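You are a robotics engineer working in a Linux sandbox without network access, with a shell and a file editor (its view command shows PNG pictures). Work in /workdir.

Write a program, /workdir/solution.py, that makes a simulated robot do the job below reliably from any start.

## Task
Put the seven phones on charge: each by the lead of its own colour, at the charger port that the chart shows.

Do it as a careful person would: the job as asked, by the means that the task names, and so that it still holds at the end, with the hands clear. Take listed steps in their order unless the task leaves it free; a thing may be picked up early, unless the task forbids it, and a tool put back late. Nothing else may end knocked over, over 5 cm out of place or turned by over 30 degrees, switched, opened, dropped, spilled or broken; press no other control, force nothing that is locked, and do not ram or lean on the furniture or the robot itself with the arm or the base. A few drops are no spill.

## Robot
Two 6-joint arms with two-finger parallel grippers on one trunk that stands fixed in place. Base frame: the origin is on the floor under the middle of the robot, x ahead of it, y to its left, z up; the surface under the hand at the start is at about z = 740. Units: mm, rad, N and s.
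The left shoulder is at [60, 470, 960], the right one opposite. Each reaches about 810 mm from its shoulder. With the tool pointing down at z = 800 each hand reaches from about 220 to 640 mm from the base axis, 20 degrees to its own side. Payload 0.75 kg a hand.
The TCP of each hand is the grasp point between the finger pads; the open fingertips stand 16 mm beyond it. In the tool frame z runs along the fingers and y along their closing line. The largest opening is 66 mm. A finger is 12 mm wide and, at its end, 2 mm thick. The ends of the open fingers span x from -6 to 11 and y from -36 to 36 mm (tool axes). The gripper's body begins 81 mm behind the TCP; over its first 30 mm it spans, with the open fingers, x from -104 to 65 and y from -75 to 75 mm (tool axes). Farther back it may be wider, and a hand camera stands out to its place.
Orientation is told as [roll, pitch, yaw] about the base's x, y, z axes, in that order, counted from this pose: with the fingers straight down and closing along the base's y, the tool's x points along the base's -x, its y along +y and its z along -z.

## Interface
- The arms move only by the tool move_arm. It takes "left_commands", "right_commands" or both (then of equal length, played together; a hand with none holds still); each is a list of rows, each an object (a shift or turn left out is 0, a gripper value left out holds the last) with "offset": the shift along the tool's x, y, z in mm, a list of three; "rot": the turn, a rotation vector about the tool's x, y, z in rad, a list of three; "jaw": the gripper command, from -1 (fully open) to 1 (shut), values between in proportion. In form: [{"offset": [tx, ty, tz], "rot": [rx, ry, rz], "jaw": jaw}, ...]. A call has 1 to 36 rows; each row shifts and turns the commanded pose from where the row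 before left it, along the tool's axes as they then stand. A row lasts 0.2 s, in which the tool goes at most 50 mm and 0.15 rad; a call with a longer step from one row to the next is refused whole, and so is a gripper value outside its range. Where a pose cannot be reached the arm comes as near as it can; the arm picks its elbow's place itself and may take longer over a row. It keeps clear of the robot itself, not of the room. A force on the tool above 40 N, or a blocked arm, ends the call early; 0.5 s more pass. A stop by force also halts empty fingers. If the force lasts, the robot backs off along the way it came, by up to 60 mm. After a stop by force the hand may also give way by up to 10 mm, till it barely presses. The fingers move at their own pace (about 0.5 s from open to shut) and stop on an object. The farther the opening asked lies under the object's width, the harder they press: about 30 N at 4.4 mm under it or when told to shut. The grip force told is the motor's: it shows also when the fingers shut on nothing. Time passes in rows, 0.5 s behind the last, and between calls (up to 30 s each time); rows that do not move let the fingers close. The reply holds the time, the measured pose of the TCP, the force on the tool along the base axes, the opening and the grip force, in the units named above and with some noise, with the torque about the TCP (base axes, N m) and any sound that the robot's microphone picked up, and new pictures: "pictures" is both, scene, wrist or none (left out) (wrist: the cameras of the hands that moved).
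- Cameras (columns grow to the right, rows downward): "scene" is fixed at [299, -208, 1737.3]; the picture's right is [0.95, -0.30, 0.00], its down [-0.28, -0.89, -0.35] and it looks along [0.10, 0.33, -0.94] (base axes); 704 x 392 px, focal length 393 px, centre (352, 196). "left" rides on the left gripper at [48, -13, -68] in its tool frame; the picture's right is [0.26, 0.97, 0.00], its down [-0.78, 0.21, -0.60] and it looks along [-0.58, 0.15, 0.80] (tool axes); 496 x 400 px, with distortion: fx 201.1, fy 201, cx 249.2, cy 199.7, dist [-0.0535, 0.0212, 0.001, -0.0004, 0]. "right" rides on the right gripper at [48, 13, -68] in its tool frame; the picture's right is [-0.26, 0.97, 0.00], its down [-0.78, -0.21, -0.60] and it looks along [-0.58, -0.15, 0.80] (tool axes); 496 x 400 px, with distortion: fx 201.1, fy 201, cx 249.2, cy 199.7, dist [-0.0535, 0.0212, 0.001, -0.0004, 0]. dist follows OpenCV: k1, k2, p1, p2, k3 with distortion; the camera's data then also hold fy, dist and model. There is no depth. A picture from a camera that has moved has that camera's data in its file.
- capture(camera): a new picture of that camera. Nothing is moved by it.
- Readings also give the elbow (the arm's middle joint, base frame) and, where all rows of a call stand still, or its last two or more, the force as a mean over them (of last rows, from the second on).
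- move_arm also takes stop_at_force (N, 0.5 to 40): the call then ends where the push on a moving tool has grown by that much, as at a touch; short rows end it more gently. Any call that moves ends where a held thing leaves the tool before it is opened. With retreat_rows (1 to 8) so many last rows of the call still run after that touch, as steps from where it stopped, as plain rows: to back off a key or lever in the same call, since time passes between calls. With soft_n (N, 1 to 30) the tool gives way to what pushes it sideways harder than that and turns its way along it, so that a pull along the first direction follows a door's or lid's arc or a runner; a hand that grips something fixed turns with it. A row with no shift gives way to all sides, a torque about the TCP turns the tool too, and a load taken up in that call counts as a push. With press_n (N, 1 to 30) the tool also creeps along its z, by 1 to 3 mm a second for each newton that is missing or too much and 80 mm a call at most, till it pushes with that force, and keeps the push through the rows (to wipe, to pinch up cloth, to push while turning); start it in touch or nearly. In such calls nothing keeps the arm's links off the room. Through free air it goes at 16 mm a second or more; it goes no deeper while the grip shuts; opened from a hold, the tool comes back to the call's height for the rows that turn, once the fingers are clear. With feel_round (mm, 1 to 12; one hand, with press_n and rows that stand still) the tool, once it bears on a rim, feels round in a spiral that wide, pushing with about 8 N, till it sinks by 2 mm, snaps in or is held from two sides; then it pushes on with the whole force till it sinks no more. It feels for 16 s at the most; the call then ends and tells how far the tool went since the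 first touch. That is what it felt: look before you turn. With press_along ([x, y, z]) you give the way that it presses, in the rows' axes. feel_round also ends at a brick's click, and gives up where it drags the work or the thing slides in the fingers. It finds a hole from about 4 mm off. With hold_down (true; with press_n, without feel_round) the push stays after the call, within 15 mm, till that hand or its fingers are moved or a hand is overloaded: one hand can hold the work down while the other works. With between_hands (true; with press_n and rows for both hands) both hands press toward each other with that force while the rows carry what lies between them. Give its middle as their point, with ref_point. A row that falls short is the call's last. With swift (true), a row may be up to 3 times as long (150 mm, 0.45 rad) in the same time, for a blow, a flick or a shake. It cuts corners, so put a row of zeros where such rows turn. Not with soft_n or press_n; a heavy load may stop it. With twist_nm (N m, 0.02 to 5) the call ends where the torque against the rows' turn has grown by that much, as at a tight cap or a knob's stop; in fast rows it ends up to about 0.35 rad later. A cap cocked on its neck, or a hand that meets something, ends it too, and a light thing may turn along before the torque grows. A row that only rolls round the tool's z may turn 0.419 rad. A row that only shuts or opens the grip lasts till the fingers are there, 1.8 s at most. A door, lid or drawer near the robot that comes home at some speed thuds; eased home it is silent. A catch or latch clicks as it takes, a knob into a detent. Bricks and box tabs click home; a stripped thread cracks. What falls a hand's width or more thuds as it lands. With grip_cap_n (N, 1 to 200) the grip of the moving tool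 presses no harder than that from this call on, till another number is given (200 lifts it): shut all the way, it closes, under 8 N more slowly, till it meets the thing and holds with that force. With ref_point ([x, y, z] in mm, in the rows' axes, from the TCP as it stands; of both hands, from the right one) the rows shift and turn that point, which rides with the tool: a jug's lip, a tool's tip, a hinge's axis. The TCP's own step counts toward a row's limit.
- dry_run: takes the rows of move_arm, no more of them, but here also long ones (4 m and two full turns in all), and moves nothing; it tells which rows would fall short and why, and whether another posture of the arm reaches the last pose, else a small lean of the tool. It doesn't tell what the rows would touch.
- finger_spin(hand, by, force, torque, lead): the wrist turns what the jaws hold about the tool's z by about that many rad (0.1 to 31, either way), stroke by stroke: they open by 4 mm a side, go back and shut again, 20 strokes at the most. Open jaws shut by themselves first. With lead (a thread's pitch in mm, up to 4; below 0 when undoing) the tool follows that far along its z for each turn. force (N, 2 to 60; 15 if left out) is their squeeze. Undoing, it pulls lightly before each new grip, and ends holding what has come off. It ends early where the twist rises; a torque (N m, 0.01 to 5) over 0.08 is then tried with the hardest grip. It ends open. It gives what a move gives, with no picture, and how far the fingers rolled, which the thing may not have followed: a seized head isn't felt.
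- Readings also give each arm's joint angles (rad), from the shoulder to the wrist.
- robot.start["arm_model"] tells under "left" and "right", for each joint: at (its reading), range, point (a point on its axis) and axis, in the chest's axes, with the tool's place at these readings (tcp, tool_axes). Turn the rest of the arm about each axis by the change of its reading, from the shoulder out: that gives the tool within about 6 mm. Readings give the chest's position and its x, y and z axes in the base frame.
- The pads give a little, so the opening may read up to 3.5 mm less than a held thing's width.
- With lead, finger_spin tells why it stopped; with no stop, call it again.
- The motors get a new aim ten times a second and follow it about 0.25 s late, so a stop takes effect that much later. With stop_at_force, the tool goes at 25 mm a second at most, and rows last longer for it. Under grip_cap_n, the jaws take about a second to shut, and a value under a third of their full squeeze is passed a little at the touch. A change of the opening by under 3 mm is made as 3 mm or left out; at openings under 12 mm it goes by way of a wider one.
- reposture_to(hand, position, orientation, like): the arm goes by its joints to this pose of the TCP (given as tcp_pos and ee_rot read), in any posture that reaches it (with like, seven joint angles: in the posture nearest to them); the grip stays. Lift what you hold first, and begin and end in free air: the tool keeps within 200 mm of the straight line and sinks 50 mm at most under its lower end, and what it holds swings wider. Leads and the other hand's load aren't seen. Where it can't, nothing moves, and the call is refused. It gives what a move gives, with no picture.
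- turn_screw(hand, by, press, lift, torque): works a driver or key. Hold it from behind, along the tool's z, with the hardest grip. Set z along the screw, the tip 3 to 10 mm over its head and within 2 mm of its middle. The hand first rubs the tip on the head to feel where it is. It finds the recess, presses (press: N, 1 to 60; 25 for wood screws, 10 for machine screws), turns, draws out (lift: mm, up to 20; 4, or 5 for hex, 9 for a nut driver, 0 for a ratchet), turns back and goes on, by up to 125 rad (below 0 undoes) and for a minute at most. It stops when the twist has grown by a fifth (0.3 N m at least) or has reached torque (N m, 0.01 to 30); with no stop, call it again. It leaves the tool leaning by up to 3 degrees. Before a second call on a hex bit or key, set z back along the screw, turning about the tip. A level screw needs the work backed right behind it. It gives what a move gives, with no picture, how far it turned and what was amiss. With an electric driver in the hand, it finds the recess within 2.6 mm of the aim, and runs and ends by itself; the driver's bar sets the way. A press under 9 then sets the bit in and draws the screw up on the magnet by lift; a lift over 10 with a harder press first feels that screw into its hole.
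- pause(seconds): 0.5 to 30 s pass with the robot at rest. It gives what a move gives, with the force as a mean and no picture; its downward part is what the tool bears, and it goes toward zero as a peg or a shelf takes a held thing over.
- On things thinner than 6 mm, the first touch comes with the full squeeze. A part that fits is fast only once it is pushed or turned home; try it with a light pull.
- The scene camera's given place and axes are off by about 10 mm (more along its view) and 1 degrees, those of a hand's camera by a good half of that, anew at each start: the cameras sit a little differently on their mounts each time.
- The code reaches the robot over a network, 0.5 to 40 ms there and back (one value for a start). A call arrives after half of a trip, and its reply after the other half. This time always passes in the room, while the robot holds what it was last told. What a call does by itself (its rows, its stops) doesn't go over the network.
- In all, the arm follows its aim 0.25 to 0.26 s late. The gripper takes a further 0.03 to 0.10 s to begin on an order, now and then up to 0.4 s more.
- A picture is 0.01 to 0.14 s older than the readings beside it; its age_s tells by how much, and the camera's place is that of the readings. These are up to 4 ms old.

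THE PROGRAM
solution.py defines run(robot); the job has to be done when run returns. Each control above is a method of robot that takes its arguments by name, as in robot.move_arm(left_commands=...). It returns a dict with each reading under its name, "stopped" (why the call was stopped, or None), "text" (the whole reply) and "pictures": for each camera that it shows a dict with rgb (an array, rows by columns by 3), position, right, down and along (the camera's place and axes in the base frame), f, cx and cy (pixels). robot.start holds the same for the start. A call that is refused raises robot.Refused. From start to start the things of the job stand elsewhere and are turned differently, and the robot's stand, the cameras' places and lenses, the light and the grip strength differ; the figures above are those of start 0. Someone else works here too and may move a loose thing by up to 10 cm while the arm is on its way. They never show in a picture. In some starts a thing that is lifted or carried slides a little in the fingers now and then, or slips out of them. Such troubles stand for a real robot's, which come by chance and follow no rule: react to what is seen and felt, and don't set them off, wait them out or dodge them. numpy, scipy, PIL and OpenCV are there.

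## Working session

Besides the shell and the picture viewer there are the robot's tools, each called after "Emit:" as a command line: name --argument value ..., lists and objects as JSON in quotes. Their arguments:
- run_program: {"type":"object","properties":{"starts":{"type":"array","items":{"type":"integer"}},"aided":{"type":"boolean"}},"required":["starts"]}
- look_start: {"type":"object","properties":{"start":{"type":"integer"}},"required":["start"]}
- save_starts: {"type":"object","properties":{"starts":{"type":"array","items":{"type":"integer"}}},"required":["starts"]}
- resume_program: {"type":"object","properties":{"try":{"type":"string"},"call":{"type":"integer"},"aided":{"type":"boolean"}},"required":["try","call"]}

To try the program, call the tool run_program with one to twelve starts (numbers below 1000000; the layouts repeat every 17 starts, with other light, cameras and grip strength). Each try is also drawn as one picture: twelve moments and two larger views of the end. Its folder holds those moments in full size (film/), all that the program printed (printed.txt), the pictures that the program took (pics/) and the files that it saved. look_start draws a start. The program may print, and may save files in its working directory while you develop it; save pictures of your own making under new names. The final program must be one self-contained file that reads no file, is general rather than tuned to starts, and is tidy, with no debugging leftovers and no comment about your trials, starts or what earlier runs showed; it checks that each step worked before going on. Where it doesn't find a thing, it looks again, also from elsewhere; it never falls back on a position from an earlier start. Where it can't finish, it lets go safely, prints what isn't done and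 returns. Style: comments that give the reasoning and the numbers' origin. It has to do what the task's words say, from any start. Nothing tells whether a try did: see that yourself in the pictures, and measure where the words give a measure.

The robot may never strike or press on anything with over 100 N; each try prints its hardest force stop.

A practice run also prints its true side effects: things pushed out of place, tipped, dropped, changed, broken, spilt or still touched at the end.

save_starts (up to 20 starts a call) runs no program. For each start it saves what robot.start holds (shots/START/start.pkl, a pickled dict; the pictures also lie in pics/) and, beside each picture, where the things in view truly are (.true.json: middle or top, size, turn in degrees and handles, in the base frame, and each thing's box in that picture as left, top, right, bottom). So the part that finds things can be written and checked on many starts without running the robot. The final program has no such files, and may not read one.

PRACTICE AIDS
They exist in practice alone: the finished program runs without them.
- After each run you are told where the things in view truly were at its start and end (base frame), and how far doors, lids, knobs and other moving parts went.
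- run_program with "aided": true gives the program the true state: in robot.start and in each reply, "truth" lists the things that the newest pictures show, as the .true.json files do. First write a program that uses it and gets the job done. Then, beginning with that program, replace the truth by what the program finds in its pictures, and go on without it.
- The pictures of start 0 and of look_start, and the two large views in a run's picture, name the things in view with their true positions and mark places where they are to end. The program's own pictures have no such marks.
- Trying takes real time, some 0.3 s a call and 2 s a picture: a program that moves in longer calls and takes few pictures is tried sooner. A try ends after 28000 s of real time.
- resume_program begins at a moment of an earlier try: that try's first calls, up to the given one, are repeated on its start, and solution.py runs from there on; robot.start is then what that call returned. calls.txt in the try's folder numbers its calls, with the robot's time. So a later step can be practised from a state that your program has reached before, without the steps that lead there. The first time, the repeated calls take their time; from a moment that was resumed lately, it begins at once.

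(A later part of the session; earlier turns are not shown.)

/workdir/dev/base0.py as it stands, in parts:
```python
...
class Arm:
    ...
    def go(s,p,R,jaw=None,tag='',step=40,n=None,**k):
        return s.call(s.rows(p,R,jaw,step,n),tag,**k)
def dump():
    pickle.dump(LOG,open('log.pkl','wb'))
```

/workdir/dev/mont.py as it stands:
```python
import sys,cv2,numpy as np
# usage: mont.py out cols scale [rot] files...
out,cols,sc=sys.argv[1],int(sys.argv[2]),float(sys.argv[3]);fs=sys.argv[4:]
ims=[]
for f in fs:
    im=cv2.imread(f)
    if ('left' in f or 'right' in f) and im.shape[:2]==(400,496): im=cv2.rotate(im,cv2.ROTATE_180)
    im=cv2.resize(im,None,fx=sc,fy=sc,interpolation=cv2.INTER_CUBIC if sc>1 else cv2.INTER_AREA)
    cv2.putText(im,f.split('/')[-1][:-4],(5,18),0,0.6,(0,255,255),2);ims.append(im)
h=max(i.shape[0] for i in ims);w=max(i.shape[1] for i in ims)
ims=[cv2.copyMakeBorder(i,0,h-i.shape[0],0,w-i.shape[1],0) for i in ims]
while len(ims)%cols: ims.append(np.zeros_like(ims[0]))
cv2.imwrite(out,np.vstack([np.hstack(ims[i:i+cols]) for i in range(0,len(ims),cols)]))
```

View /workdir/v/a.png

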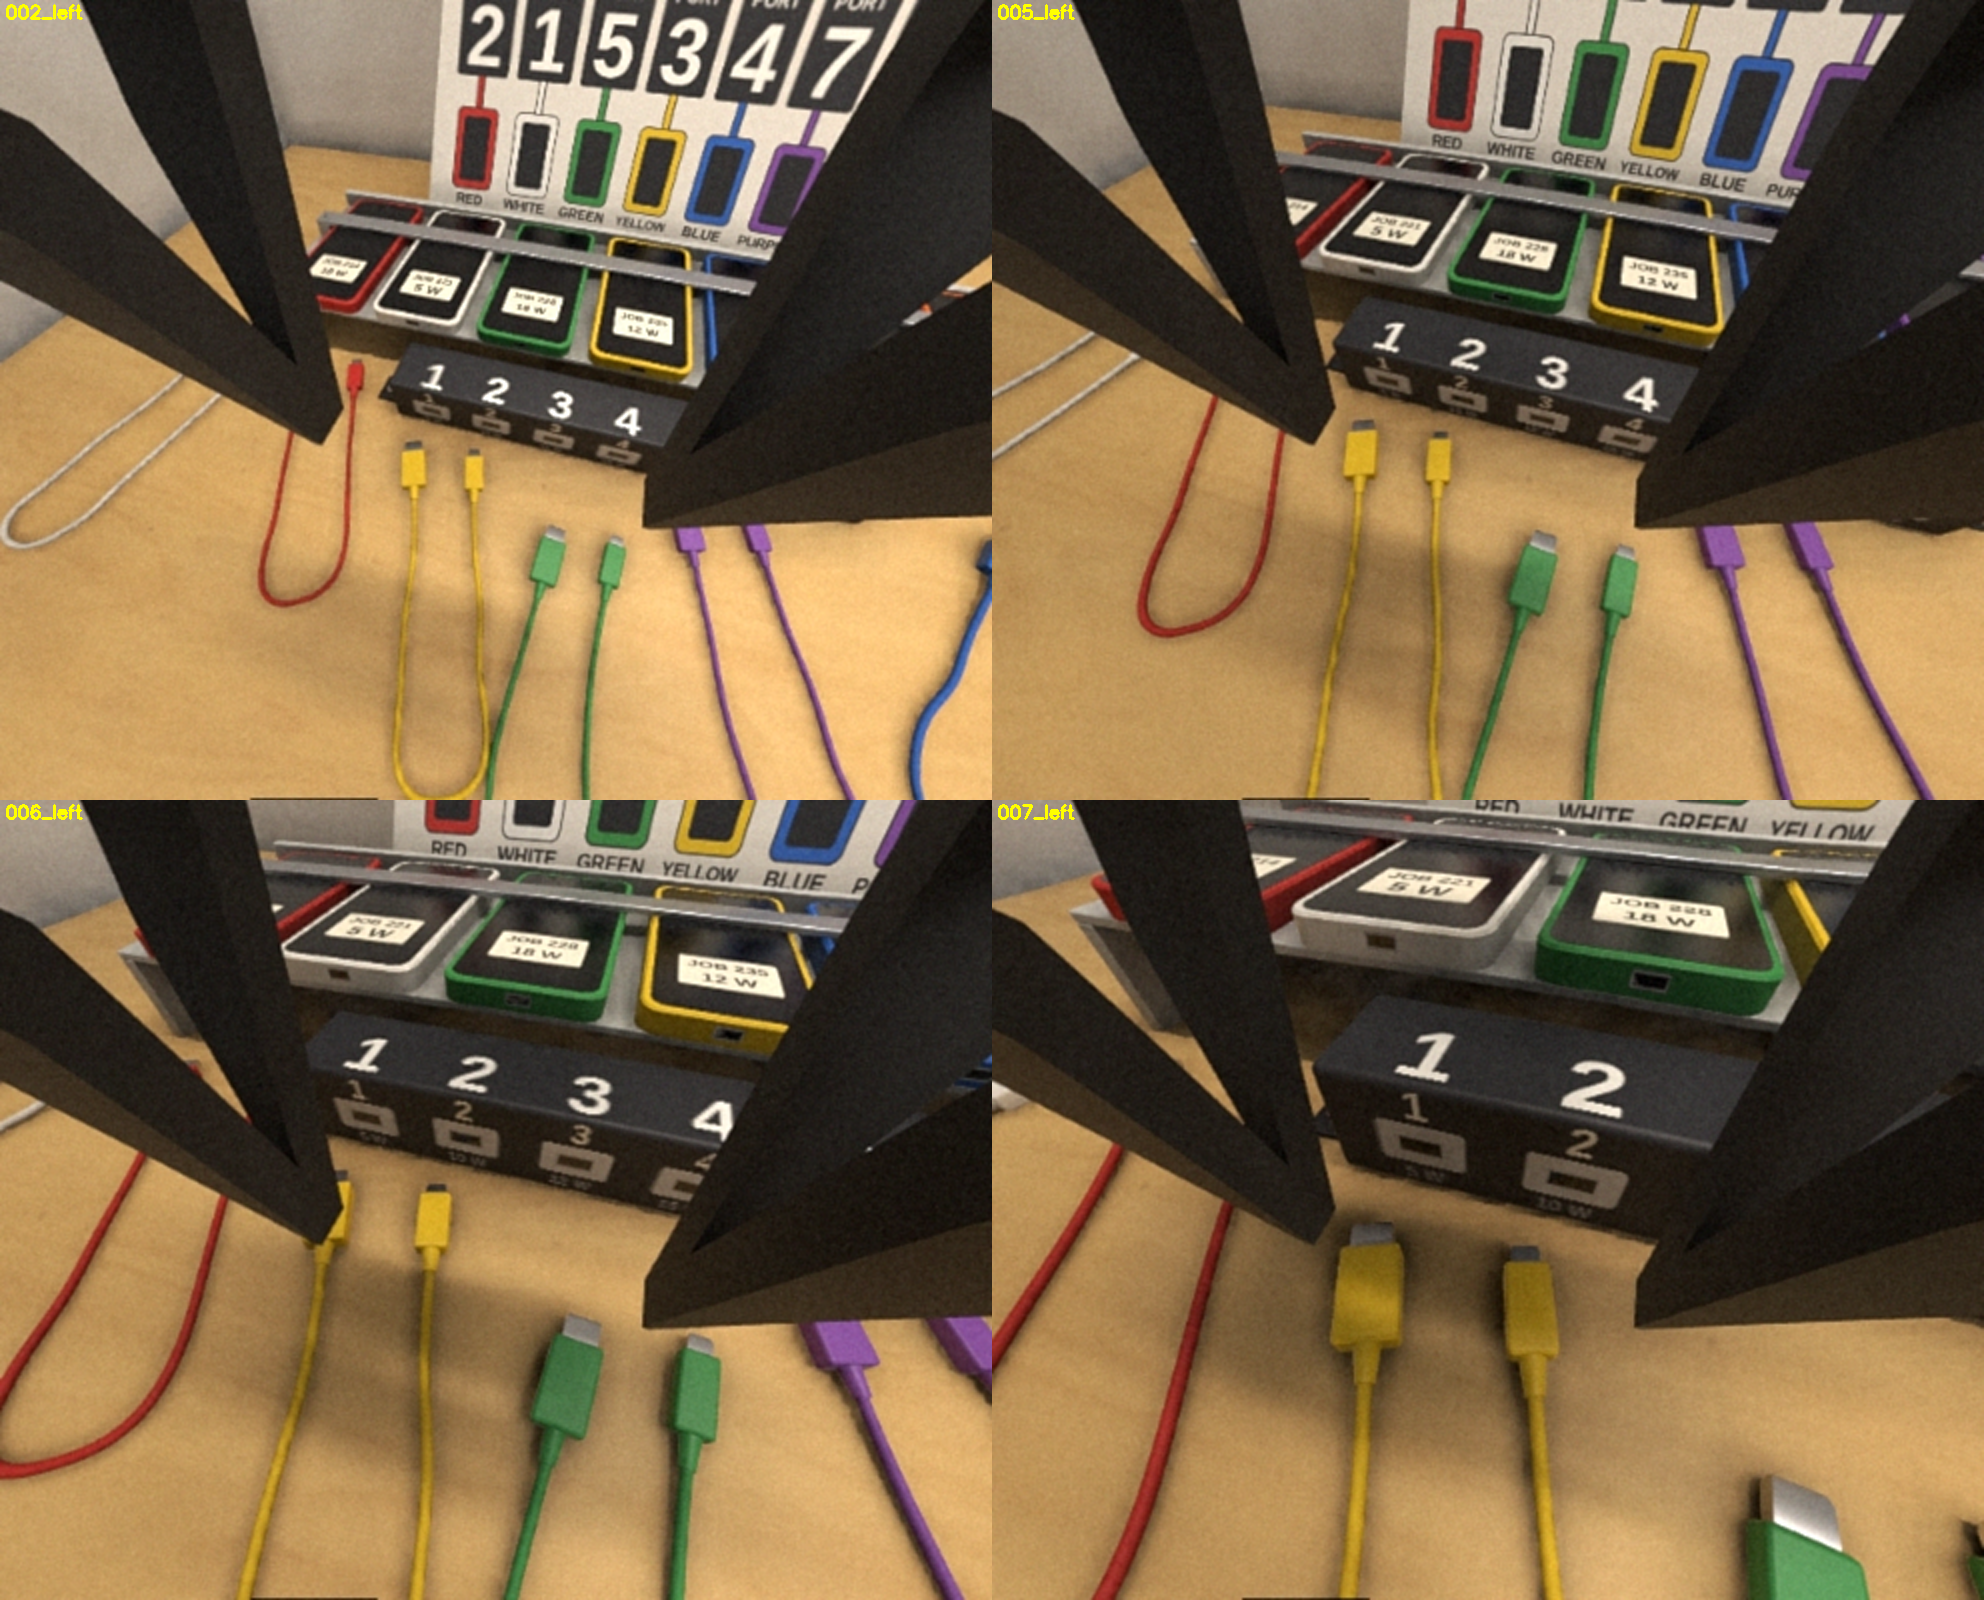

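View /workdir/v/b.png

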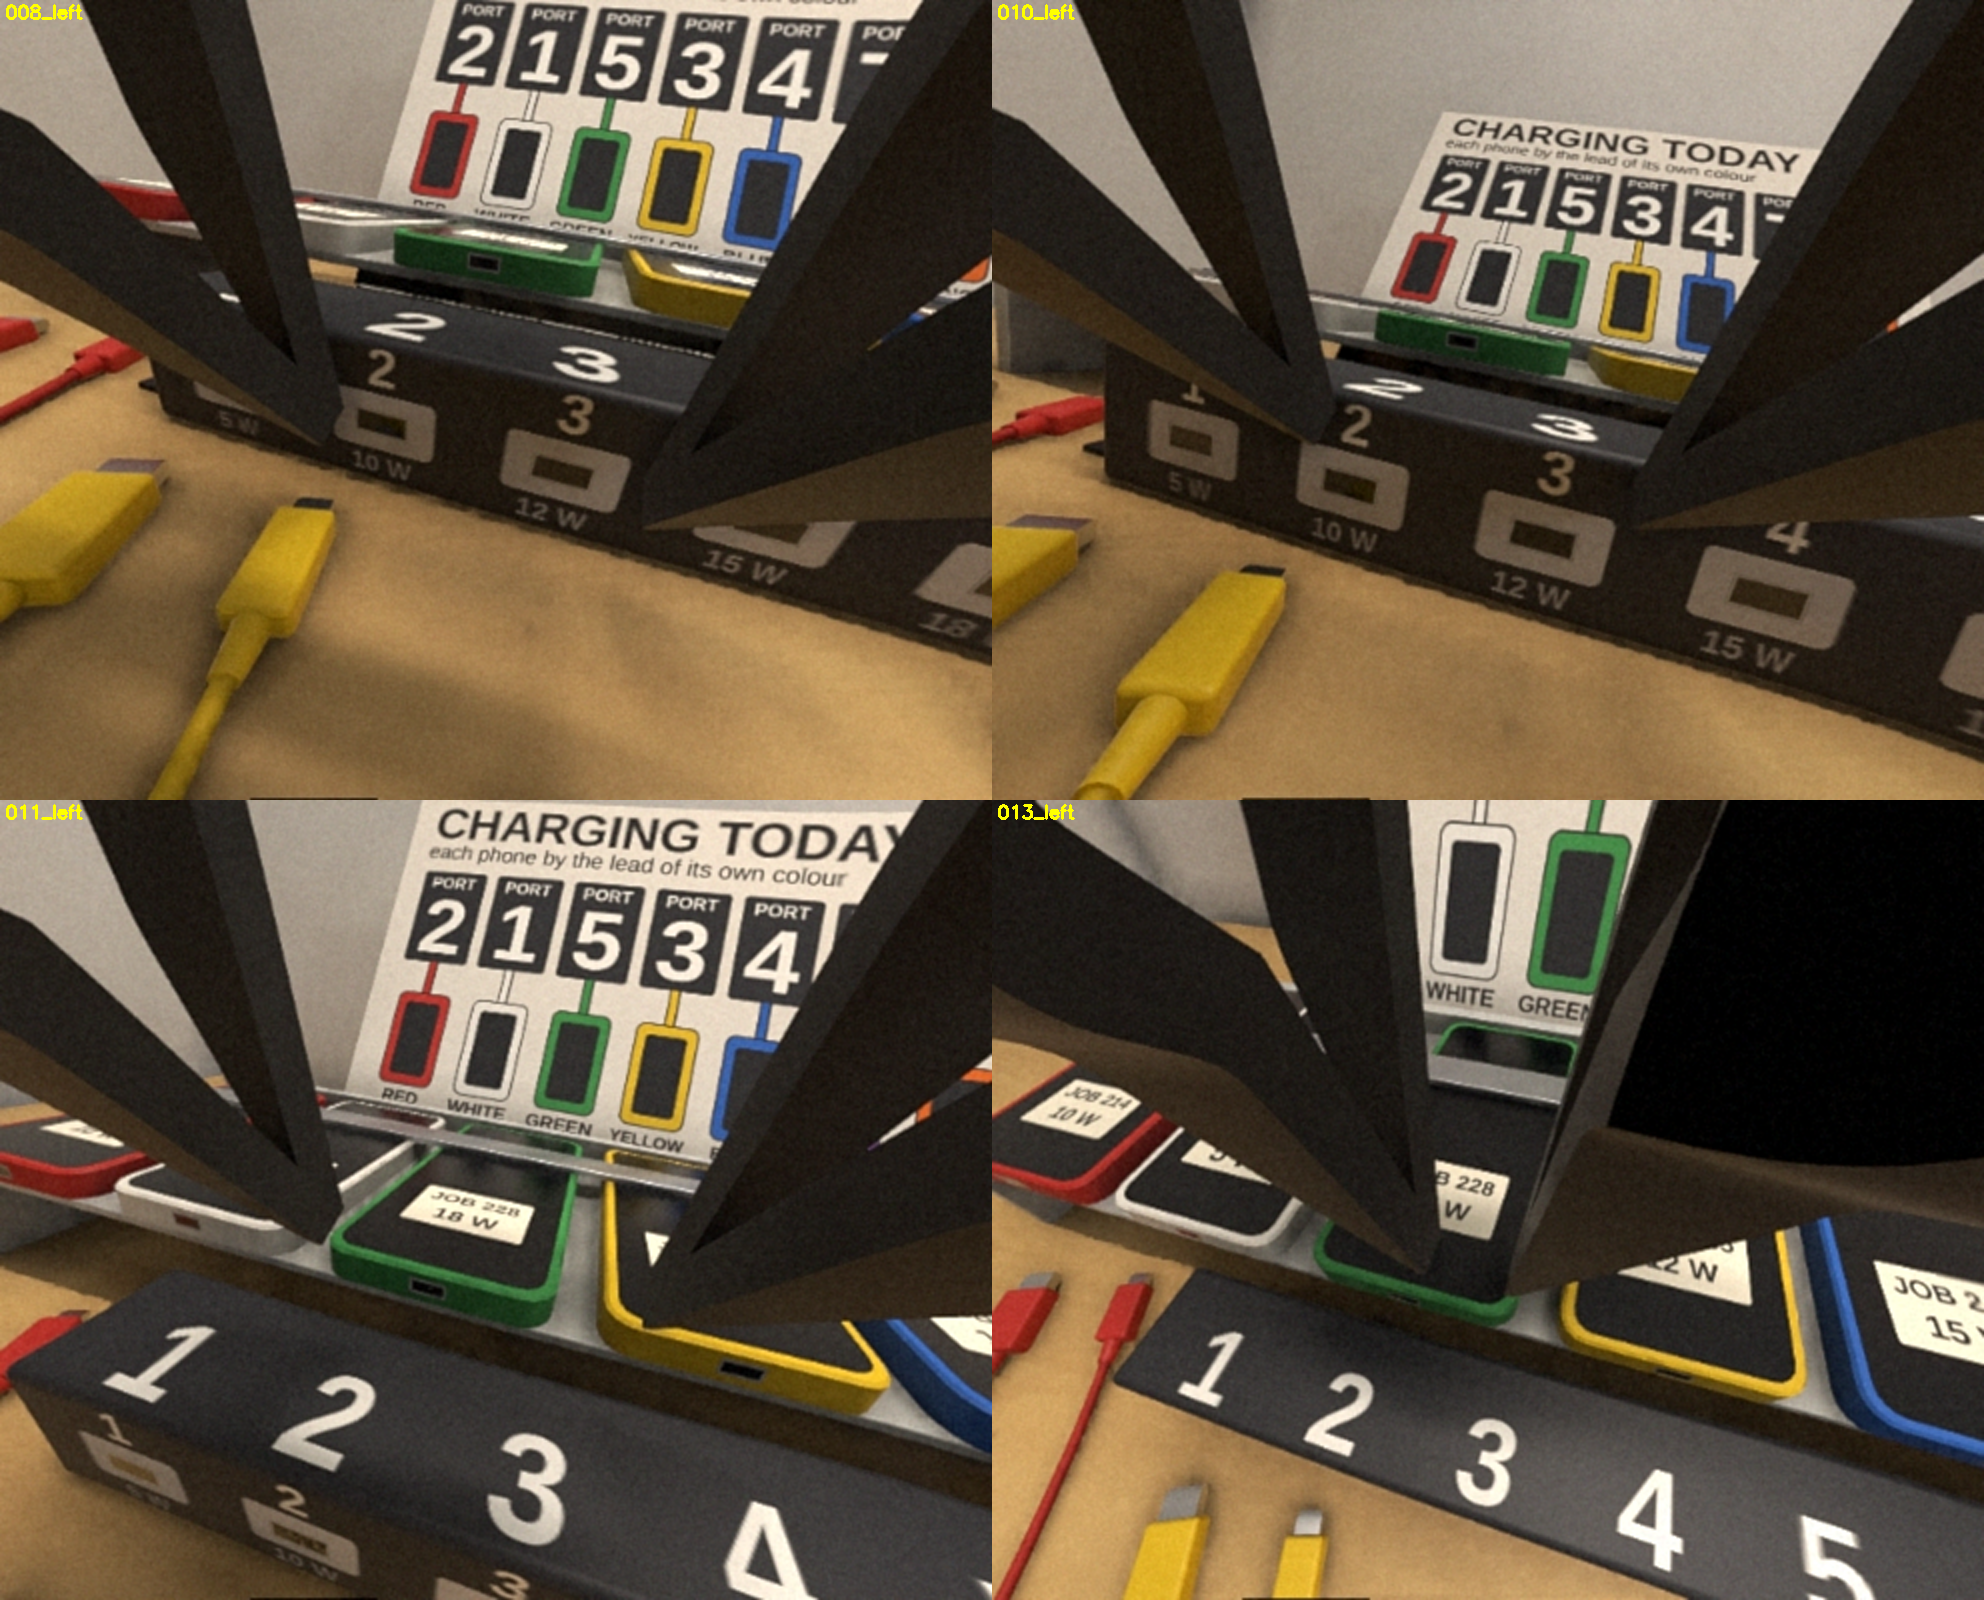

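```bash
cd /workdir; cat > dev/kin.py <<'EOF'
import numpy as np
from scipy.spatial.transform import Rotation as Rot
R0=np.diag([-1.,1,-1])
def rpy(r,p,y): return Rot.from_euler('xyz',[r,p,y]).as_matrix()@R0
def rv(v): return Rot.from_rotvec(v).as_matrix()
def lg(R): return Rot.from_matrix(R).as_rotvec()
J6=[0,1,3,4,5,6]
class Kin:
    def __init__(s,start,side):
        m=start['arm_model'][side];c=np.array([0,0,960.])
        s.at=np.array(m['at'])[J6];s.pt=np.array(m['point'])[J6]+c;ax=np.array(m['axis'])[J6];s.ax=ax/np.linalg.norm(ax,axis=1)[:,None]
        s.tcp=np.array(m['tcp'])+c;s.R=Rot.from_matrix(np.array(m['tool_axes']).T).as_matrix()
    def fk(s,q,jac=False):
        R=np.eye(3);t=np.zeros(3);P=[];A=[]
        for i in range(6):
            P.append(R@s.pt[i]+t);A.append(R@s.ax[i])
            Ri=rv(s.ax[i]*(q[i]-s.at[i]));t=t+R@(s.pt[i]-Ri@s.pt[i]);R=R@Ri
        p=R@s.tcp+t
        if jac:
            P=np.array(P);A=np.array(A)
            return p,R@s.R,np.vstack([np.cross(A,p-P).T,A.T])
        return p,R@s.R
    def ik(s,p,R,q):
        q=np.array(q,float)
        for _ in range(20):
            pp,RR,J=s.fk(q,True);e=np.r_[p-pp,lg(R@RR.T)]
            d=np.linalg.solve(J,e);q+=d*min(1,0.4/max(1e-9,abs(d).max()))
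            if abs(d).max()<1e-7:break
        return q
EOF
python3 -c "
import sys;sys.path.insert(0,'dev')
from kin import *
import pickle
np.set_printoptions(suppress=True,linewidth=200)
st=pickle.load(open('shots/3/start.pkl','rb'));K=Kin(st,'left')
L=pickle.load(open('runs/003_start3/log.pkl','rb'))
q0=None
for l in L[1:]:
    r=l['r'];q=np.array(r['left_joint angles'])[J6]
    p,R=K.fk(q);qm=K.ik(np.array(r['left_tcp_pos']),rpy(*r['left_ee_rot']),q);qc=K.ik(l['cp'],l['cR'],q)
    if q0 is None or l['tag'][0] not in '+-':q0=qc
    print('%5s'%l['tag'],(p-r['left_tcp_pos']).round(1),'qc',((qc-q0)*1000).round(0),'qm',((qm-q0)*1000).round(0),'e',((qm-qc)*1000).round(1))
print(K.fk(q,True)[2].round(2))
"
```

```text
    a [ 0.3 -0.  -0.4] qc [0. 0. 0. 0. 0. 0.] qm [-3. -3.  4. -1.  7. -7.] e [-2.5 -3.1  3.6 -0.9  6.5 -7.3]
still [ 0.1  0.2 -0.3] qc [0. 0. 0. 0. 0. 0.] qm [-2. -2.  2. -3.  2. -4.] e [-2.3 -1.9  2.1 -3.3  2.2 -4.4]
still [-0.   0.2 -0.4] qc [0. 0. 0. 0. 0. 0.] qm [-2. -2.  2. -3.  3. -5.] e [-2.4 -1.7  1.6 -3.3  2.6 -4.6]
    b [-0.  -0.3 -0.1] qc [0. 0. 0. 0. 0. 0.] qm [  2.  -4. -14.  -2.   8.   5.] e [  1.5  -3.9 -13.8  -2.5   8.    4.5]
    c [-0.1 -0.2 -0.6] qc [0. 0. 0. 0. 0. 0.] qm [  1. -10.   6.  -2.  10.   4.] e [  1.3 -10.    5.8  -2.   10.4   4.4]
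    d [ 0.   0.5 -0.3] qc [0. 0. 0. 0. 0. 0.] qm [ -2. -10.  -5.  -2.   4.   2.] e [-1.8 -9.7 -5.4 -1.5  4.3  2.1]
    e [-0.2  0.6 -0.7] qc [0. 0. 0. 0. 0. 0.] qm [ -7.  11. -10.   7.   5.  -8.] e [ -6.9  10.5 -10.4   7.4   5.4  -8.2]
    f [ 0.   0.2 -0.1] qc [0. 0. 0. 0. 0. 0.] qm [ -0.  19.  -4.  31.  -6. -36.] e [ -0.5  18.8  -4.5  31.4  -6.3 -36.2]
    g [-0.1 -0.3  0.2] qc [0. 0. 0. 0. 0. 0.] qm [ -0.  13.  17. -19.  -7.  16.] e [ -0.   13.4  16.5 -19.4  -6.7  15.7]
    h [0.3 0.  0.3] qc [0. 0. 0. 0. 0. 0.] qm [  4.  -5.  10. -11.  -2.   6.] e [  4.3  -5.2  10.2 -10.7  -1.6   5.8]
   h2 [0.5 0.7 0.2] qc [0. 0. 0. 0. 0. 0.] qm [ 3.  1. -2. -2.  7.  5.] e [ 3.5  0.8 -1.8 -2.5  6.9  4.8]
   h3 [ 0.5  0.6 -0.2] qc [0. 0. 0. 0. 0. 0.] qm [ 3.  0. -1. -7.  6.  4.] e [ 3.1  0.3 -0.6 -7.   6.3  4.1]
   +y [ 0.4  0.6 -0.1] qc [-2. -3.  5. -0. -2. -2.] qm [ 3.  1. -1. -8.  5.  5.] e [ 5.   3.6 -6.5 -8.   7.2  6.1]
   +y [ 0.5  0.3 -0. ] qc [-3. -5. 10. -0. -5. -3.] qm [ 2. -0.  1. -6.  3.  5.] e [ 5.5  5.2 -9.2 -6.2  7.4  8.4]
   +y [ 0.1 -0.2 -0. ] qc [-5. -8. 15. -0. -7. -5.] qm [ 1.  1. -1. -7.  2.  4.] e [  5.4   8.6 -15.7  -7.2   8.7   8.4]
   +y [-0.5 -0.3 -0.4] qc [ -6. -10.  20.  -0.  -9.  -6.] qm [-0.  1. -0. -7.  1.  3.] e [  6.1  11.2 -20.   -7.2  10.4   9.1]
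   +y [-0.1  0.1  0.2] qc [ -8. -13.  25.  -0. -12.  -8.] qm [-1.  2.  4. -8. -2.  2.] e [  6.9  15.3 -20.9  -8.    9.8  10. ]
   +y [ 0.5  0.2 -0.4] qc [ -9. -15.  29.  -0. -14.  -9.] qm [-2.  0. 15. -8. -7.  1.] e [  7.2  15.5 -14.1  -7.9   7.3  10.3]
   -y [ 0.4  0.3 -0.1] qc [ -8. -13.  25.  -0. -12.  -8.] qm [-2.  1. 18. -7. -9.  1.] e [ 5.4 13.8 -6.8 -7.4  2.6  8.5]
   -y [ 0.4  0.2 -0.1] qc [ -6. -10.  20.  -0.  -9.  -6.] qm [-2.  1. 18. -7. -9.  1.] e [ 3.7 11.  -1.4 -7.4  0.1  6.8]
   -y [ 0.   0.3 -0.1] qc [-5. -8. 15. -0. -7. -5.] qm [-3.  0. 19. -7. -7.  0.] e [ 2.   8.1  3.8 -7.3 -0.   5.1]
   -y [0.3 0.2 0.1] qc [-3. -5. 10. -0. -5. -3.] qm [-3.  0.  7. -7.  1.  0.] e [ 0.4  5.7 -2.7 -7.   5.3  3.3]
   -y [ 0.1  0.2 -0. ] qc [-2. -3.  5. -0. -2. -2.] qm [-3.  2.  3. -7.  4.  0.] e [-1.3  4.2 -2.3 -7.   6.4  1.7]
   -y [ 0.2 -0.   0.2] qc [ 0. -0.  0.  0. -0.  0.] qm [ -3.   5. -10.  -7.  11.  -0.] e [ -3.1   5.5 -10.5  -7.   11.   -0.2]
   +z [0.3 0.2 0.1] qc [-0. -1. -2. -0.  3.  0.] qm [ -3.   8. -18.  -7.  16.   0.] e [ -2.6   8.4 -16.   -7.   13.6   0.3]
   +z [ 0.4  0.3 -0.3] qc [-0. -2. -4. -0.  5.  0.] qm [ -2.   8. -19.  -7.  17.   0.] e [ -2.4   9.3 -14.8  -7.   11.5   0.4]
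   +z [ 0.2  0.4 -0.3] qc [-0. -2. -6. -0.  8.  0.] qm [ -2.   8. -16.  -7.  14.   1.] e [ -2.4  10.2 -10.3  -7.    6.2   0.5]
   +z [ 0.   0.6 -0.3] qc [-0. -3. -8. -0. 11.  0.] qm [ -2.   7. -15.  -7.  16.   1.] e [-2.3 10.4 -7.4 -7.   5.3  0.6]
   +z [ 0.2  0.3 -0.1] qc [ -0.  -4. -10.  -0.  13.   0.] qm [ -3.   9. -19.  -7.  22.   0.] e [-2.5 12.3 -9.1 -7.3  8.6  0.3]
   +z [ 0.1  0.5 -0.2] qc [ -0.  -4. -12.  -0.  16.   0.] qm [ -2.   8. -17.  -7.  21.   0.] e [-2.4 12.  -5.3 -7.3  5.2  0.5]
   -z [-0.   0.5 -0.3] qc [ -0.  -4. -10.  -0.  13.   0.] qm [ -2.   8. -18.  -7.  22.   0.] e [-2.5 11.7 -8.5 -7.3  8.7  0.4]
   -z [ 0.1  0.5 -0.3] qc [-0. -3. -8. -0. 11.  0.] qm [ -2.   7. -16.  -7.  17.   1.] e [-2.3 10.  -8.6 -7.4  6.   0.6]
   -z [ 0.3  0.8 -0.2] qc [-0. -2. -6. -0.  8.  0.] qm [ -2.   7. -15.  -7.  14.   1.] e [-1.8  8.9 -9.3 -7.   6.4  1.1]
   -z [ 0.4  0.7 -0.2] qc [-0. -2. -4. -0.  5.  0.] qm [ -2.   8. -17.  -7.  16.   1.] e [ -1.8   9.4 -13.6  -7.   10.3   1.1]
   -z [ 0.  -0.3 -0.1] qc [-0. -1. -2. -0.  3.  0.] qm [ -1.   7. -16.  -8.  13.   1.] e [ -1.3   8.3 -14.5  -8.   10.5   0.7]
   -z [-0.2 -0.4 -0.4] qc [ 0. -0.  0. -0. -0.  0.] qm [ -2.   7. -16.  -6.  13.  -0.] e [ -2.3   6.9 -16.3  -6.2  12.7  -0.5]
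   -x [-0.1 -0.4 -0.3] qc [ 1. -5.  9.  0. -4.  1.] qm [ -2.   6. -15.  -8.   8.   2.] e [ -2.4  11.2 -24.1  -8.1  12.7   0.7]
   -x [-0.  -0.4 -0.1] qc [  2. -10.  18.   0.  -9.   2.] qm [ -1.   6. -13.  -8.   7.   2.] e [ -3.2  15.6 -31.9  -8.1  16.1  -0.1]
   -x [-0.2 -0.4 -0.2] qc [  3. -14.  28.   0. -13.   3.] qm [-2.  8.  0. -6. -0.  1.] e [ -4.8  22.4 -27.3  -6.1  12.7  -2. ]
   -x [-0.6 -0.  -0.6] qc [  3. -19.  36.   0. -17.   3.] qm [-2.  8.  8. -7. -4.  1.] e [ -5.   27.1 -28.5  -7.3  13.2  -1.9]
   -x [0.1 0.1 0.4] qc [  4. -24.  45.   0. -22.   4.] qm [ -1.   8.  18.  -8. -10.   2.] e [ -4.9  31.2 -27.2  -7.6  11.4  -1.8]
   -x [0.2 0.4 0.3] qc [  5. -28.  54.   0. -26.   5.] qm [  2.   4.  34.  -6. -17.   5.] e [ -2.7  32.7 -19.7  -6.5   8.7   0.2]
   +x [0.3 0.4 0.2] qc [  4. -24.  45.   0. -22.   4.] qm [  2.   5.  33.  -6. -14.   5.] e [ -1.8  28.7 -12.5  -6.4   7.7   1.1]
   +x [0.2 0.4 0.1] qc [  3. -19.  36.   0. -17.   3.] qm [  2.   3.  36.  -6. -15.   5.] e [-1.  22.1 -0.2 -6.4  2.   1.9]
   +x [0.2 0.4 0.4] qc [  3. -14.  28.   0. -13.   3.] qm [ 3.  3. 25. -7. -9.  6.] e [ 0.3 17.8 -2.1 -7.4  4.3  3.3]
   +x [0.1 0.4 0.1] qc [  2. -10.  18.   0.  -9.   2.] qm [ 3.  4. 24. -7. -8.  6.] e [ 1.  13.3  5.5 -7.4  1.2  4.1]
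   +x [ 0.7  0.3 -0. ] qc [ 1. -5.  9.  0. -4.  1.] qm [ 3.  1. 16. -6. -4.  5.] e [ 1.7  6.2  6.7 -6.3  0.7  4.6]
   +x [ 0.1  0.7 -0.8] qc [ 0.  0. -0. -0.  0.  0.] qm [  3.   7. -13.  -7.  12.   6.] e [  2.8   7.  -12.7  -7.   11.8   5.7]
[[-269.54  -88.75 -211.42  -94.65 -175.48   -0.09]
 [-499.96   48.14  114.69 -174.06   95.4     0.07]
 [  -0.   -567.99 -295.77   -1.51    1.38    0.  ]
 [   0.      0.48    0.48   -0.87    0.48    0.  ]
 [   0.      0.88    0.88    0.47    0.88   -0.01]
 [  -1.      0.      0.      0.14    0.01    1.  ]]
```

```bash
cd /workdir; cat > dev/cam0.py <<'EOF'
import numpy as np,cv2,json
class Cam:
    def __init__(s,d,rgb=None):
        s.p=np.array(d['position'],float);M=np.array([d['right'],d['down'],d['along']],float).T
        u,_,vt=np.linalg.svd(M);s.R=u@vt
        s.K=np.array([[d['f'],0,d['cx']],[0,d.get('fy',d['f']),d['cy']],[0,0,1.]]);s.dist=np.array(d.get('dist',[0]*5),float)
        s.rgb=d.get('rgb',rgb)
    def proj(s,P):
        X=(np.atleast_2d(P)-s.p)@s.R
        return cv2.projectPoints(X.reshape(-1,1,3),np.zeros(3),np.zeros(3),s.K,s.dist)[0].reshape(-1,2)
    def ray(s,uv):
        x=cv2.undistortPointsIter(np.array(uv,float).reshape(-1,1,2),s.K,s.dist,None,None,(3,30,1e-9)).reshape(-1,2)
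        return np.c_[x,np.ones(len(x))]@s.R.T
    def onz(s,uv,z):
        d=s.ray(uv);return s.p+d*((z-s.p[2])/d[:,2:3])
def load(f):
    return Cam(json.load(open(f+'.json')),cv2.imread(f+'.png')[:,:,::-1])
EOF
python3 -c "
import sys;sys.path.insert(0,'dev')
from cam0 import *
ims=[]
for s in range(17):
    c=load(f'shots/{s}/pics/000_scene')
    xs=np.arange(900,250,-2.);ys=np.arange(550,-400,-2.)
    X,Y=np.meshgrid(xs,ys,indexing='ij');P=np.c_[X.ravel(),Y.ravel(),np.full(X.size,790)]
    uv=c.proj(P).reshape(X.shape+(2,)).astype(np.float32)
    im=cv2.remap(np.ascontiguousarray(c.rgb[:,:,::-1]),uv[...,0],uv[...,1],cv2.INTER_LINEAR)
    for x in range(300,900,100): cv2.line(im,(0,(900-x)//2),(8,(900-x)//2),(0,255,255))
    cv2.line(im,(275,0),(275,325),(0,255,255));cv2.line(im,(0,150),(475,150),(0,255,255))
    cv2.putText(im,str(s),(5,20),0,0.7,(0,255,255),2)
    ims.append(im)
ims+=[ims[0]*0]*3
cv2.imwrite('v/a.png',np.vstack([np.hstack(ims[i:i+4]) for i in range(0,20,4)]))
"
```

```text
(no output)
```

View /workdir/v/a.png

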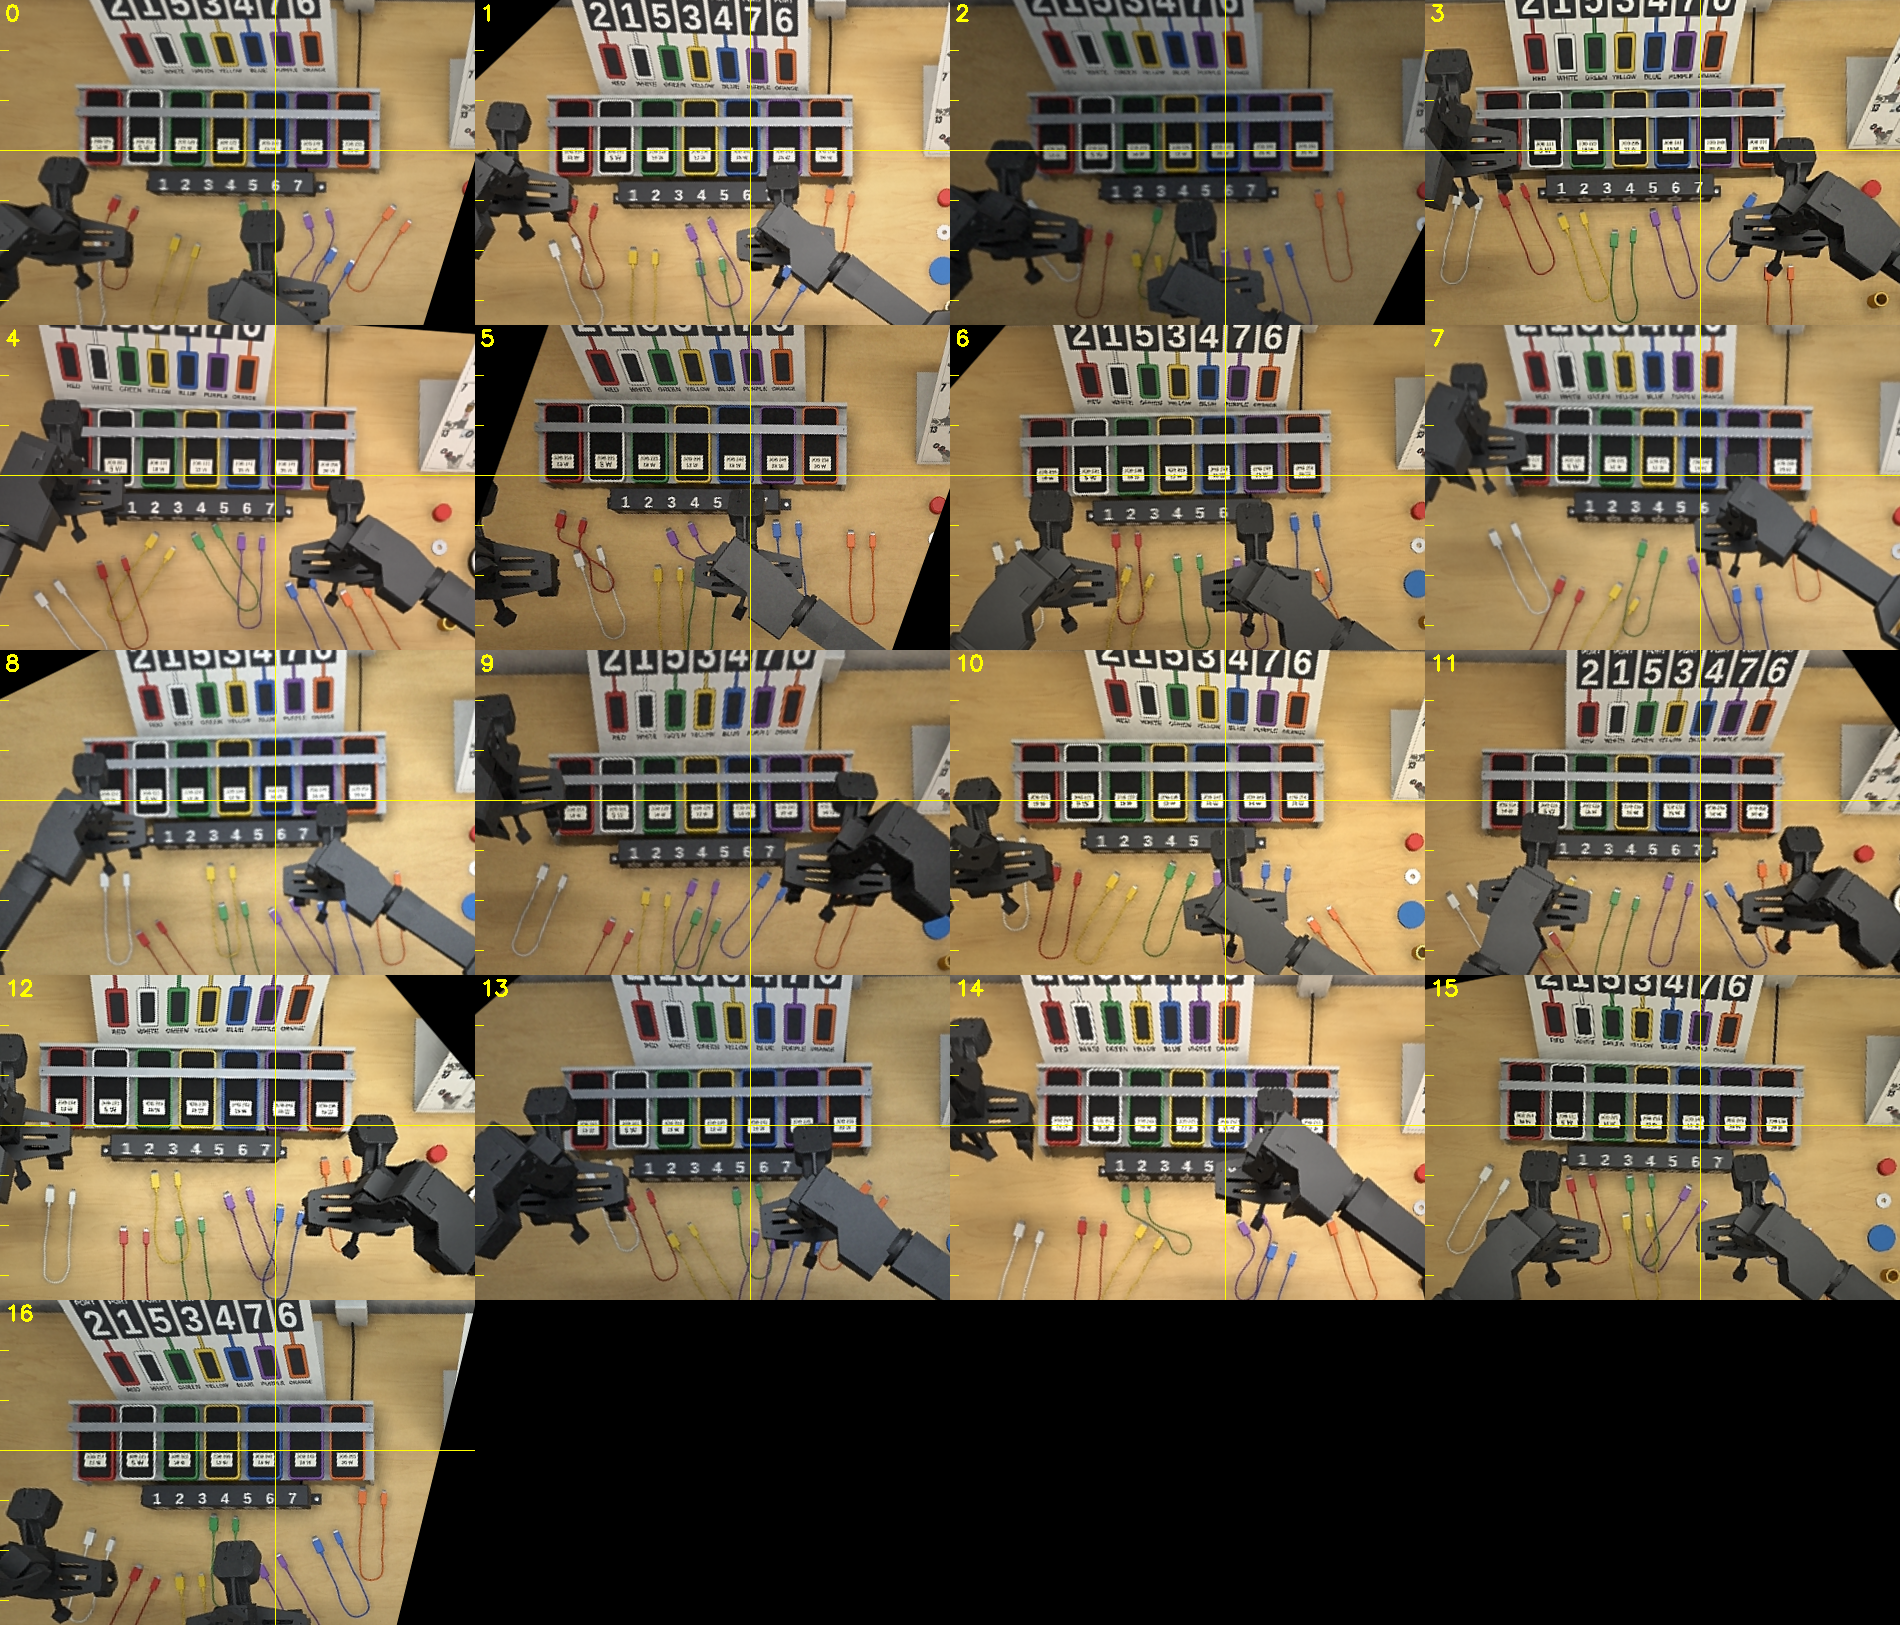

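```bash
cd /workdir; cat dev/base0.py > solution.py; cat >> solution.py <<'EOF'
def run(robot):
    L=Arm(robot,'left');Rr=Arm(robot,'right')
    D=rpy(0,0,0)
    def T(t,yaw=0): return rpy(0,-np.radians(t),np.radians(yaw))
    Rr.go([250,-400,1000],D,tag='park')
    L.go([250,450,1000],D,tag='park',pictures='scene')
    for p,R in [([400,300,920],T(0)),([400,150,920],T(0)),([400,50,900],T(20)),([450,50,850],T(20)),([450,150,850],T(20)),([450,250,850],T(20)),([470,350,850],T(20)),
                ([520,350,830],T(40)),([520,270,830],T(40)),([520,185,830],T(40)),([520,100,830],T(40)),([520,20,830],T(40)),
                ([470,20,790],T(40)),([470,100,790],T(40)),([470,180,790],T(40)),([470,240,790],T(40)),
                ([470,240,790],T(10)),([470,240,790],T(25,-35)),([470,180,800],T(25,25)),([560,270,850],T(0)),([560,200,850],T(10,-30)),([400,200,790],T(40)),([380,200,790],T(0)),([330,300,800],T(0,30)),([400,450,800],T(20,0)),([250,450,1000],D)]:
        L.go(p,R,tag='s',pictures='wrist')
    for p,R in [([400,-150,920],T(0)),([400,0,920],T(20)),([450,0,850],T(30)),([450,-100,850],T(20)),([520,-150,830],T(40)),([520,-65,830],T(40)),([510,15,830],T(45)),
                ([470,15,790],T(40)),([470,-30,790],T(40)),([470,-30,790],T(25,30)),([520,-150,850],T(0,20)),([400,-50,790],T(40)),([380,-100,790],T(0)),([330,-200,800],T(20,0))]:
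        Rr.go(p,R,tag='s',pictures='wrist')
    dump()
EOF
```

```text
(no output)
```

Emit:
run_program --starts '[3]' --aided true

```text
start 3: the program ran to its end; ended at 60 s after 42 calls; force stops 0; side effects: none; picture: runs/004_start3/film.png
truly, at the start (base frame, mm): red lead middle [431.0, 340.0, 742.0]; wide red plug middle [521.0, 403.0, 744.0], turned -67.0 degrees; narrow red plug middle [537.0, 359.0, 744.0], turned -67.0 degrees; white lead middle [415.0, 501.0, 742.0]; wide white plug middle [525.0, 498.0, 744.0], turned -104.0 degrees; narrow white plug middle [512.0, 454.0, 744.0], turned -104.0 degrees; green lead middle [332.0, 153.0, 742.0]; wide green plug middle [435.0, 172.0, 744.0], turned -94.0 degrees; narrow green plug middle [442.0, 132.0, 744.0], turned -95.0 degrees; yellow lead middle [374.0, 223.0, 742.0]; wide yellow plug middle [471.0, 279.0, 744.0], turned -67.0 degrees; narrow yellow plug middle [479.0, 236.0, 744.0], turned -73.0 degrees; blue lead middle [409.0, -72.0, 742.0]; wide blue plug middle [511.0, -113.0, 744.0], turned -124.0 degrees; narrow blue plug middle [484.0, -150.0, 744.0], turned -124.0 degrees; purple lead middle [381.0, 38.0, 742.0]
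truly, at the end (base frame, mm): red lead middle [431.0, 340.0, 742.0]; wide red plug middle [521.0, 403.0, 744.0], turned -67.0 degrees; narrow red plug middle [537.0, 359.0, 744.0], turned -67.0 degrees; white lead middle [415.0, 501.0, 742.0]; wide white plug middle [525.0, 498.0, 744.0], turned -104.0 degrees; narrow white plug middle [512.0, 454.0, 744.0], turned -104.0 degrees; green lead middle [332.0, 153.0, 742.0]; wide green plug middle [435.0, 172.0, 744.0], turned -94.0 degrees; narrow green plug middle [442.0, 132.0, 744.0], turned -95.0 degrees; yellow lead middle [374.0, 223.0, 742.0]; wide yellow plug middle [471.0, 279.0, 744.0], turned -67.0 degrees; narrow yellow plug middle [479.0, 236.0, 744.0], turned -73.0 degrees; blue lead middle [409.0, -72.0, 742.0]; wide blue plug middle [511.0, -113.0, 744.0], turned -124.0 degrees; narrow blue plug middle [484.0, -150.0, 744.0], turned -124.0 degrees; purple lead middle [381.0, 38.0, 742.0]
e
s left t 27.7 cmd [470. 180. 800.] err [1.9 6.5 0.6] [ 0.47 -0.14 -0.36] F [-6.2, 5.9, 2.1] op 65.9 0.0 None
s left t 29.5 cmd [560. 270. 850.] err [-0.1  1.5 -2. ] [0.4  0.12 0.29] F [-10.3, 4.3, 0.6] op 65.9 0.0 None
s left t 31.0 cmd [560. 200. 850.] err [ 1.   1.1 -7.1] [0.73 0.48 0.45] F [7.2, -5.1, -0.5] op 65.9 0.1 None
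s left t 33.0 cmd [400. 200. 790.] err [6.2 0.1 2.7] [-0.09 -0.16  0.04] F [1.9, -2.5, -0.1] op 65.9 0.0 None
s left t 34.7 cmd [380. 200. 790.] err [0.  1.7 1.5] [ 0.57 -0.69  0.12] F [-5.6, 3.7, 1.4] op 65.9 0.0 None
s left t 36.5 cmd [330. 300. 800.] err [ 0.6 -1.1 -0.6] [ 0.29 -0.16 -0.49] F [5.1, -2.8, -3.6] op 65.9 0.1 None
s left t 38.2 cmd [400. 450. 800.] err [ 3.9 -2.6  2.6] [-0.21 -0.4   0.09] F [2.6, -0.6, 2.1] op 65.9 0.1 None
s left t 40.2 cmd [ 250.  450. 1000.] err [-1.3  0.5 -4.3] [-0.29  0.11  0.4 ] F [-1.1, -0.1, -3.7] op 65.9 0.0 None
s right t 42.4 cmd [ 400. -150.  920.] err [-1.3 -2.9  1.6] [0.29 0.17 0.11] F [-4.7, -5.9, -1.6] op 65.9 0.0 None
s right t 43.7 cmd [400.   0. 920.] err [-3.1  0.5  1. ] [-0.22  0.4   0.21] F [-5.5, -10.7, -1.4] op 65.9 0.1 None
s right t 44.9 cmd [450.   0. 850.] err [-2.2  4.   8. ] [0.45 0.21 0.03] F [0.3, 0.9, 2.9] op 65.9 0.1 None
s right t 46.0 cmd [ 450. -100.  850.] err [ 1.1  2.8 -5.3] [-0.48  0.18 -0.35] F [5.9, 7.0, -2.9] op 65.9 0.0 None
s right t 47.2 cmd [ 520. -150.  830.] err [-0.1  2.7  3.8] [ 0.75  0.   -0.29] F [1.1, 1.1, 1.6] op 65.9 0.0 None
s right t 48.4 cmd [520. -65. 830.] err [-0.8 -2.1  2.7] [ 0.4   0.12 -0.07] F [-7.3, -8.2, 1.7] op 65.9 0.1 None
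s right t 49.5 cmd [510.  15. 830.] err [ 3.  -3.4 -0.3] [ 0.2   0.31 -0.08] F [-6.4, -11.7, 2.5] op 65.9 0.1 None
s right t 50.5 cmd [470.  15. 790.] err [ 2.8 -1.8 -4.2] [-0.48 -0.11 -0.12] F [4.1, 7.4, -2.2] op 65.9 0.1 None
s right t 51.4 cmd [470. -30. 790.] err [ 0.2 -2.  -8.1] [-0.84  0.58 -0.01] F [6.0, 9.2, -4.4] op 65.9 0.1 None
s right t 53.0 cmd [470. -30. 790.] err [ -3.4  -3.7 -11.3] [-0.84  0.93 -0.21] F [-0.7, -0.3, -3.4] op 65.9 0.0 None
s right t 54.3 cmd [ 520. -150.  850.] err [-0.6 -2.2  3.9] [ 0.31 -0.01 -0.29] F [-9.8, -6.5, -0.1] op 65.9 0.0 None
s right t 56.3 cmd [400. -50. 790.] err [-0.5  3.3  8.7] [ 0.53 -0.05  0.04] F [-0.4, 0.7, 3.1] op 65.9 0.1 None
s right t 58.0 cmd [ 380. -100.  790.] err [ 0.4 -1.3  0.6] [-0.   -0.17 -0.23] F [-3.7, -3.9, 1.3] op 65.9 0.1 None
s right t 59.5 cmd [ 330. -200.  800.] err [ 0.2 -3.9 -2. ] [-0.   -0.23 -0.29] F [3.0, 4.3, -4.2] op 65.9 0.0 None
```

```bash
cd /workdir; P=runs/004_start3/pics; ls $P/*.png | xargs -n1 basename | tr '\n' ' '; python3 dev/mont.py v/a.png 5 0.8 $(ls $P/*_left.png | tail -n +2 | head -25)
```

```text
000_left.png 000_right.png 000_scene.png 002_scene.png 003_left.png 004_left.png 005_left.png 006_left.png 008_left.png 009_left.png 010_left.png 011_left.png 012_left.png 014_left.png 015_left.png 016_left.png 017_left.png 018_left.png 020_left.png 021_left.png 022_left.png 023_left.png 025_left.png 026_left.png 027_left.png 029_left.png 030_left.png 031_left.png 033_left.png 034_left.png 035_right.png 037_right.png 038_right.png 039_right.png 040_right.png 041_right.png 043_right.png 044_right.png 045_right.png 046_right.png 047_right.png 049_right.png 050_right.png 051_right.png 
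```

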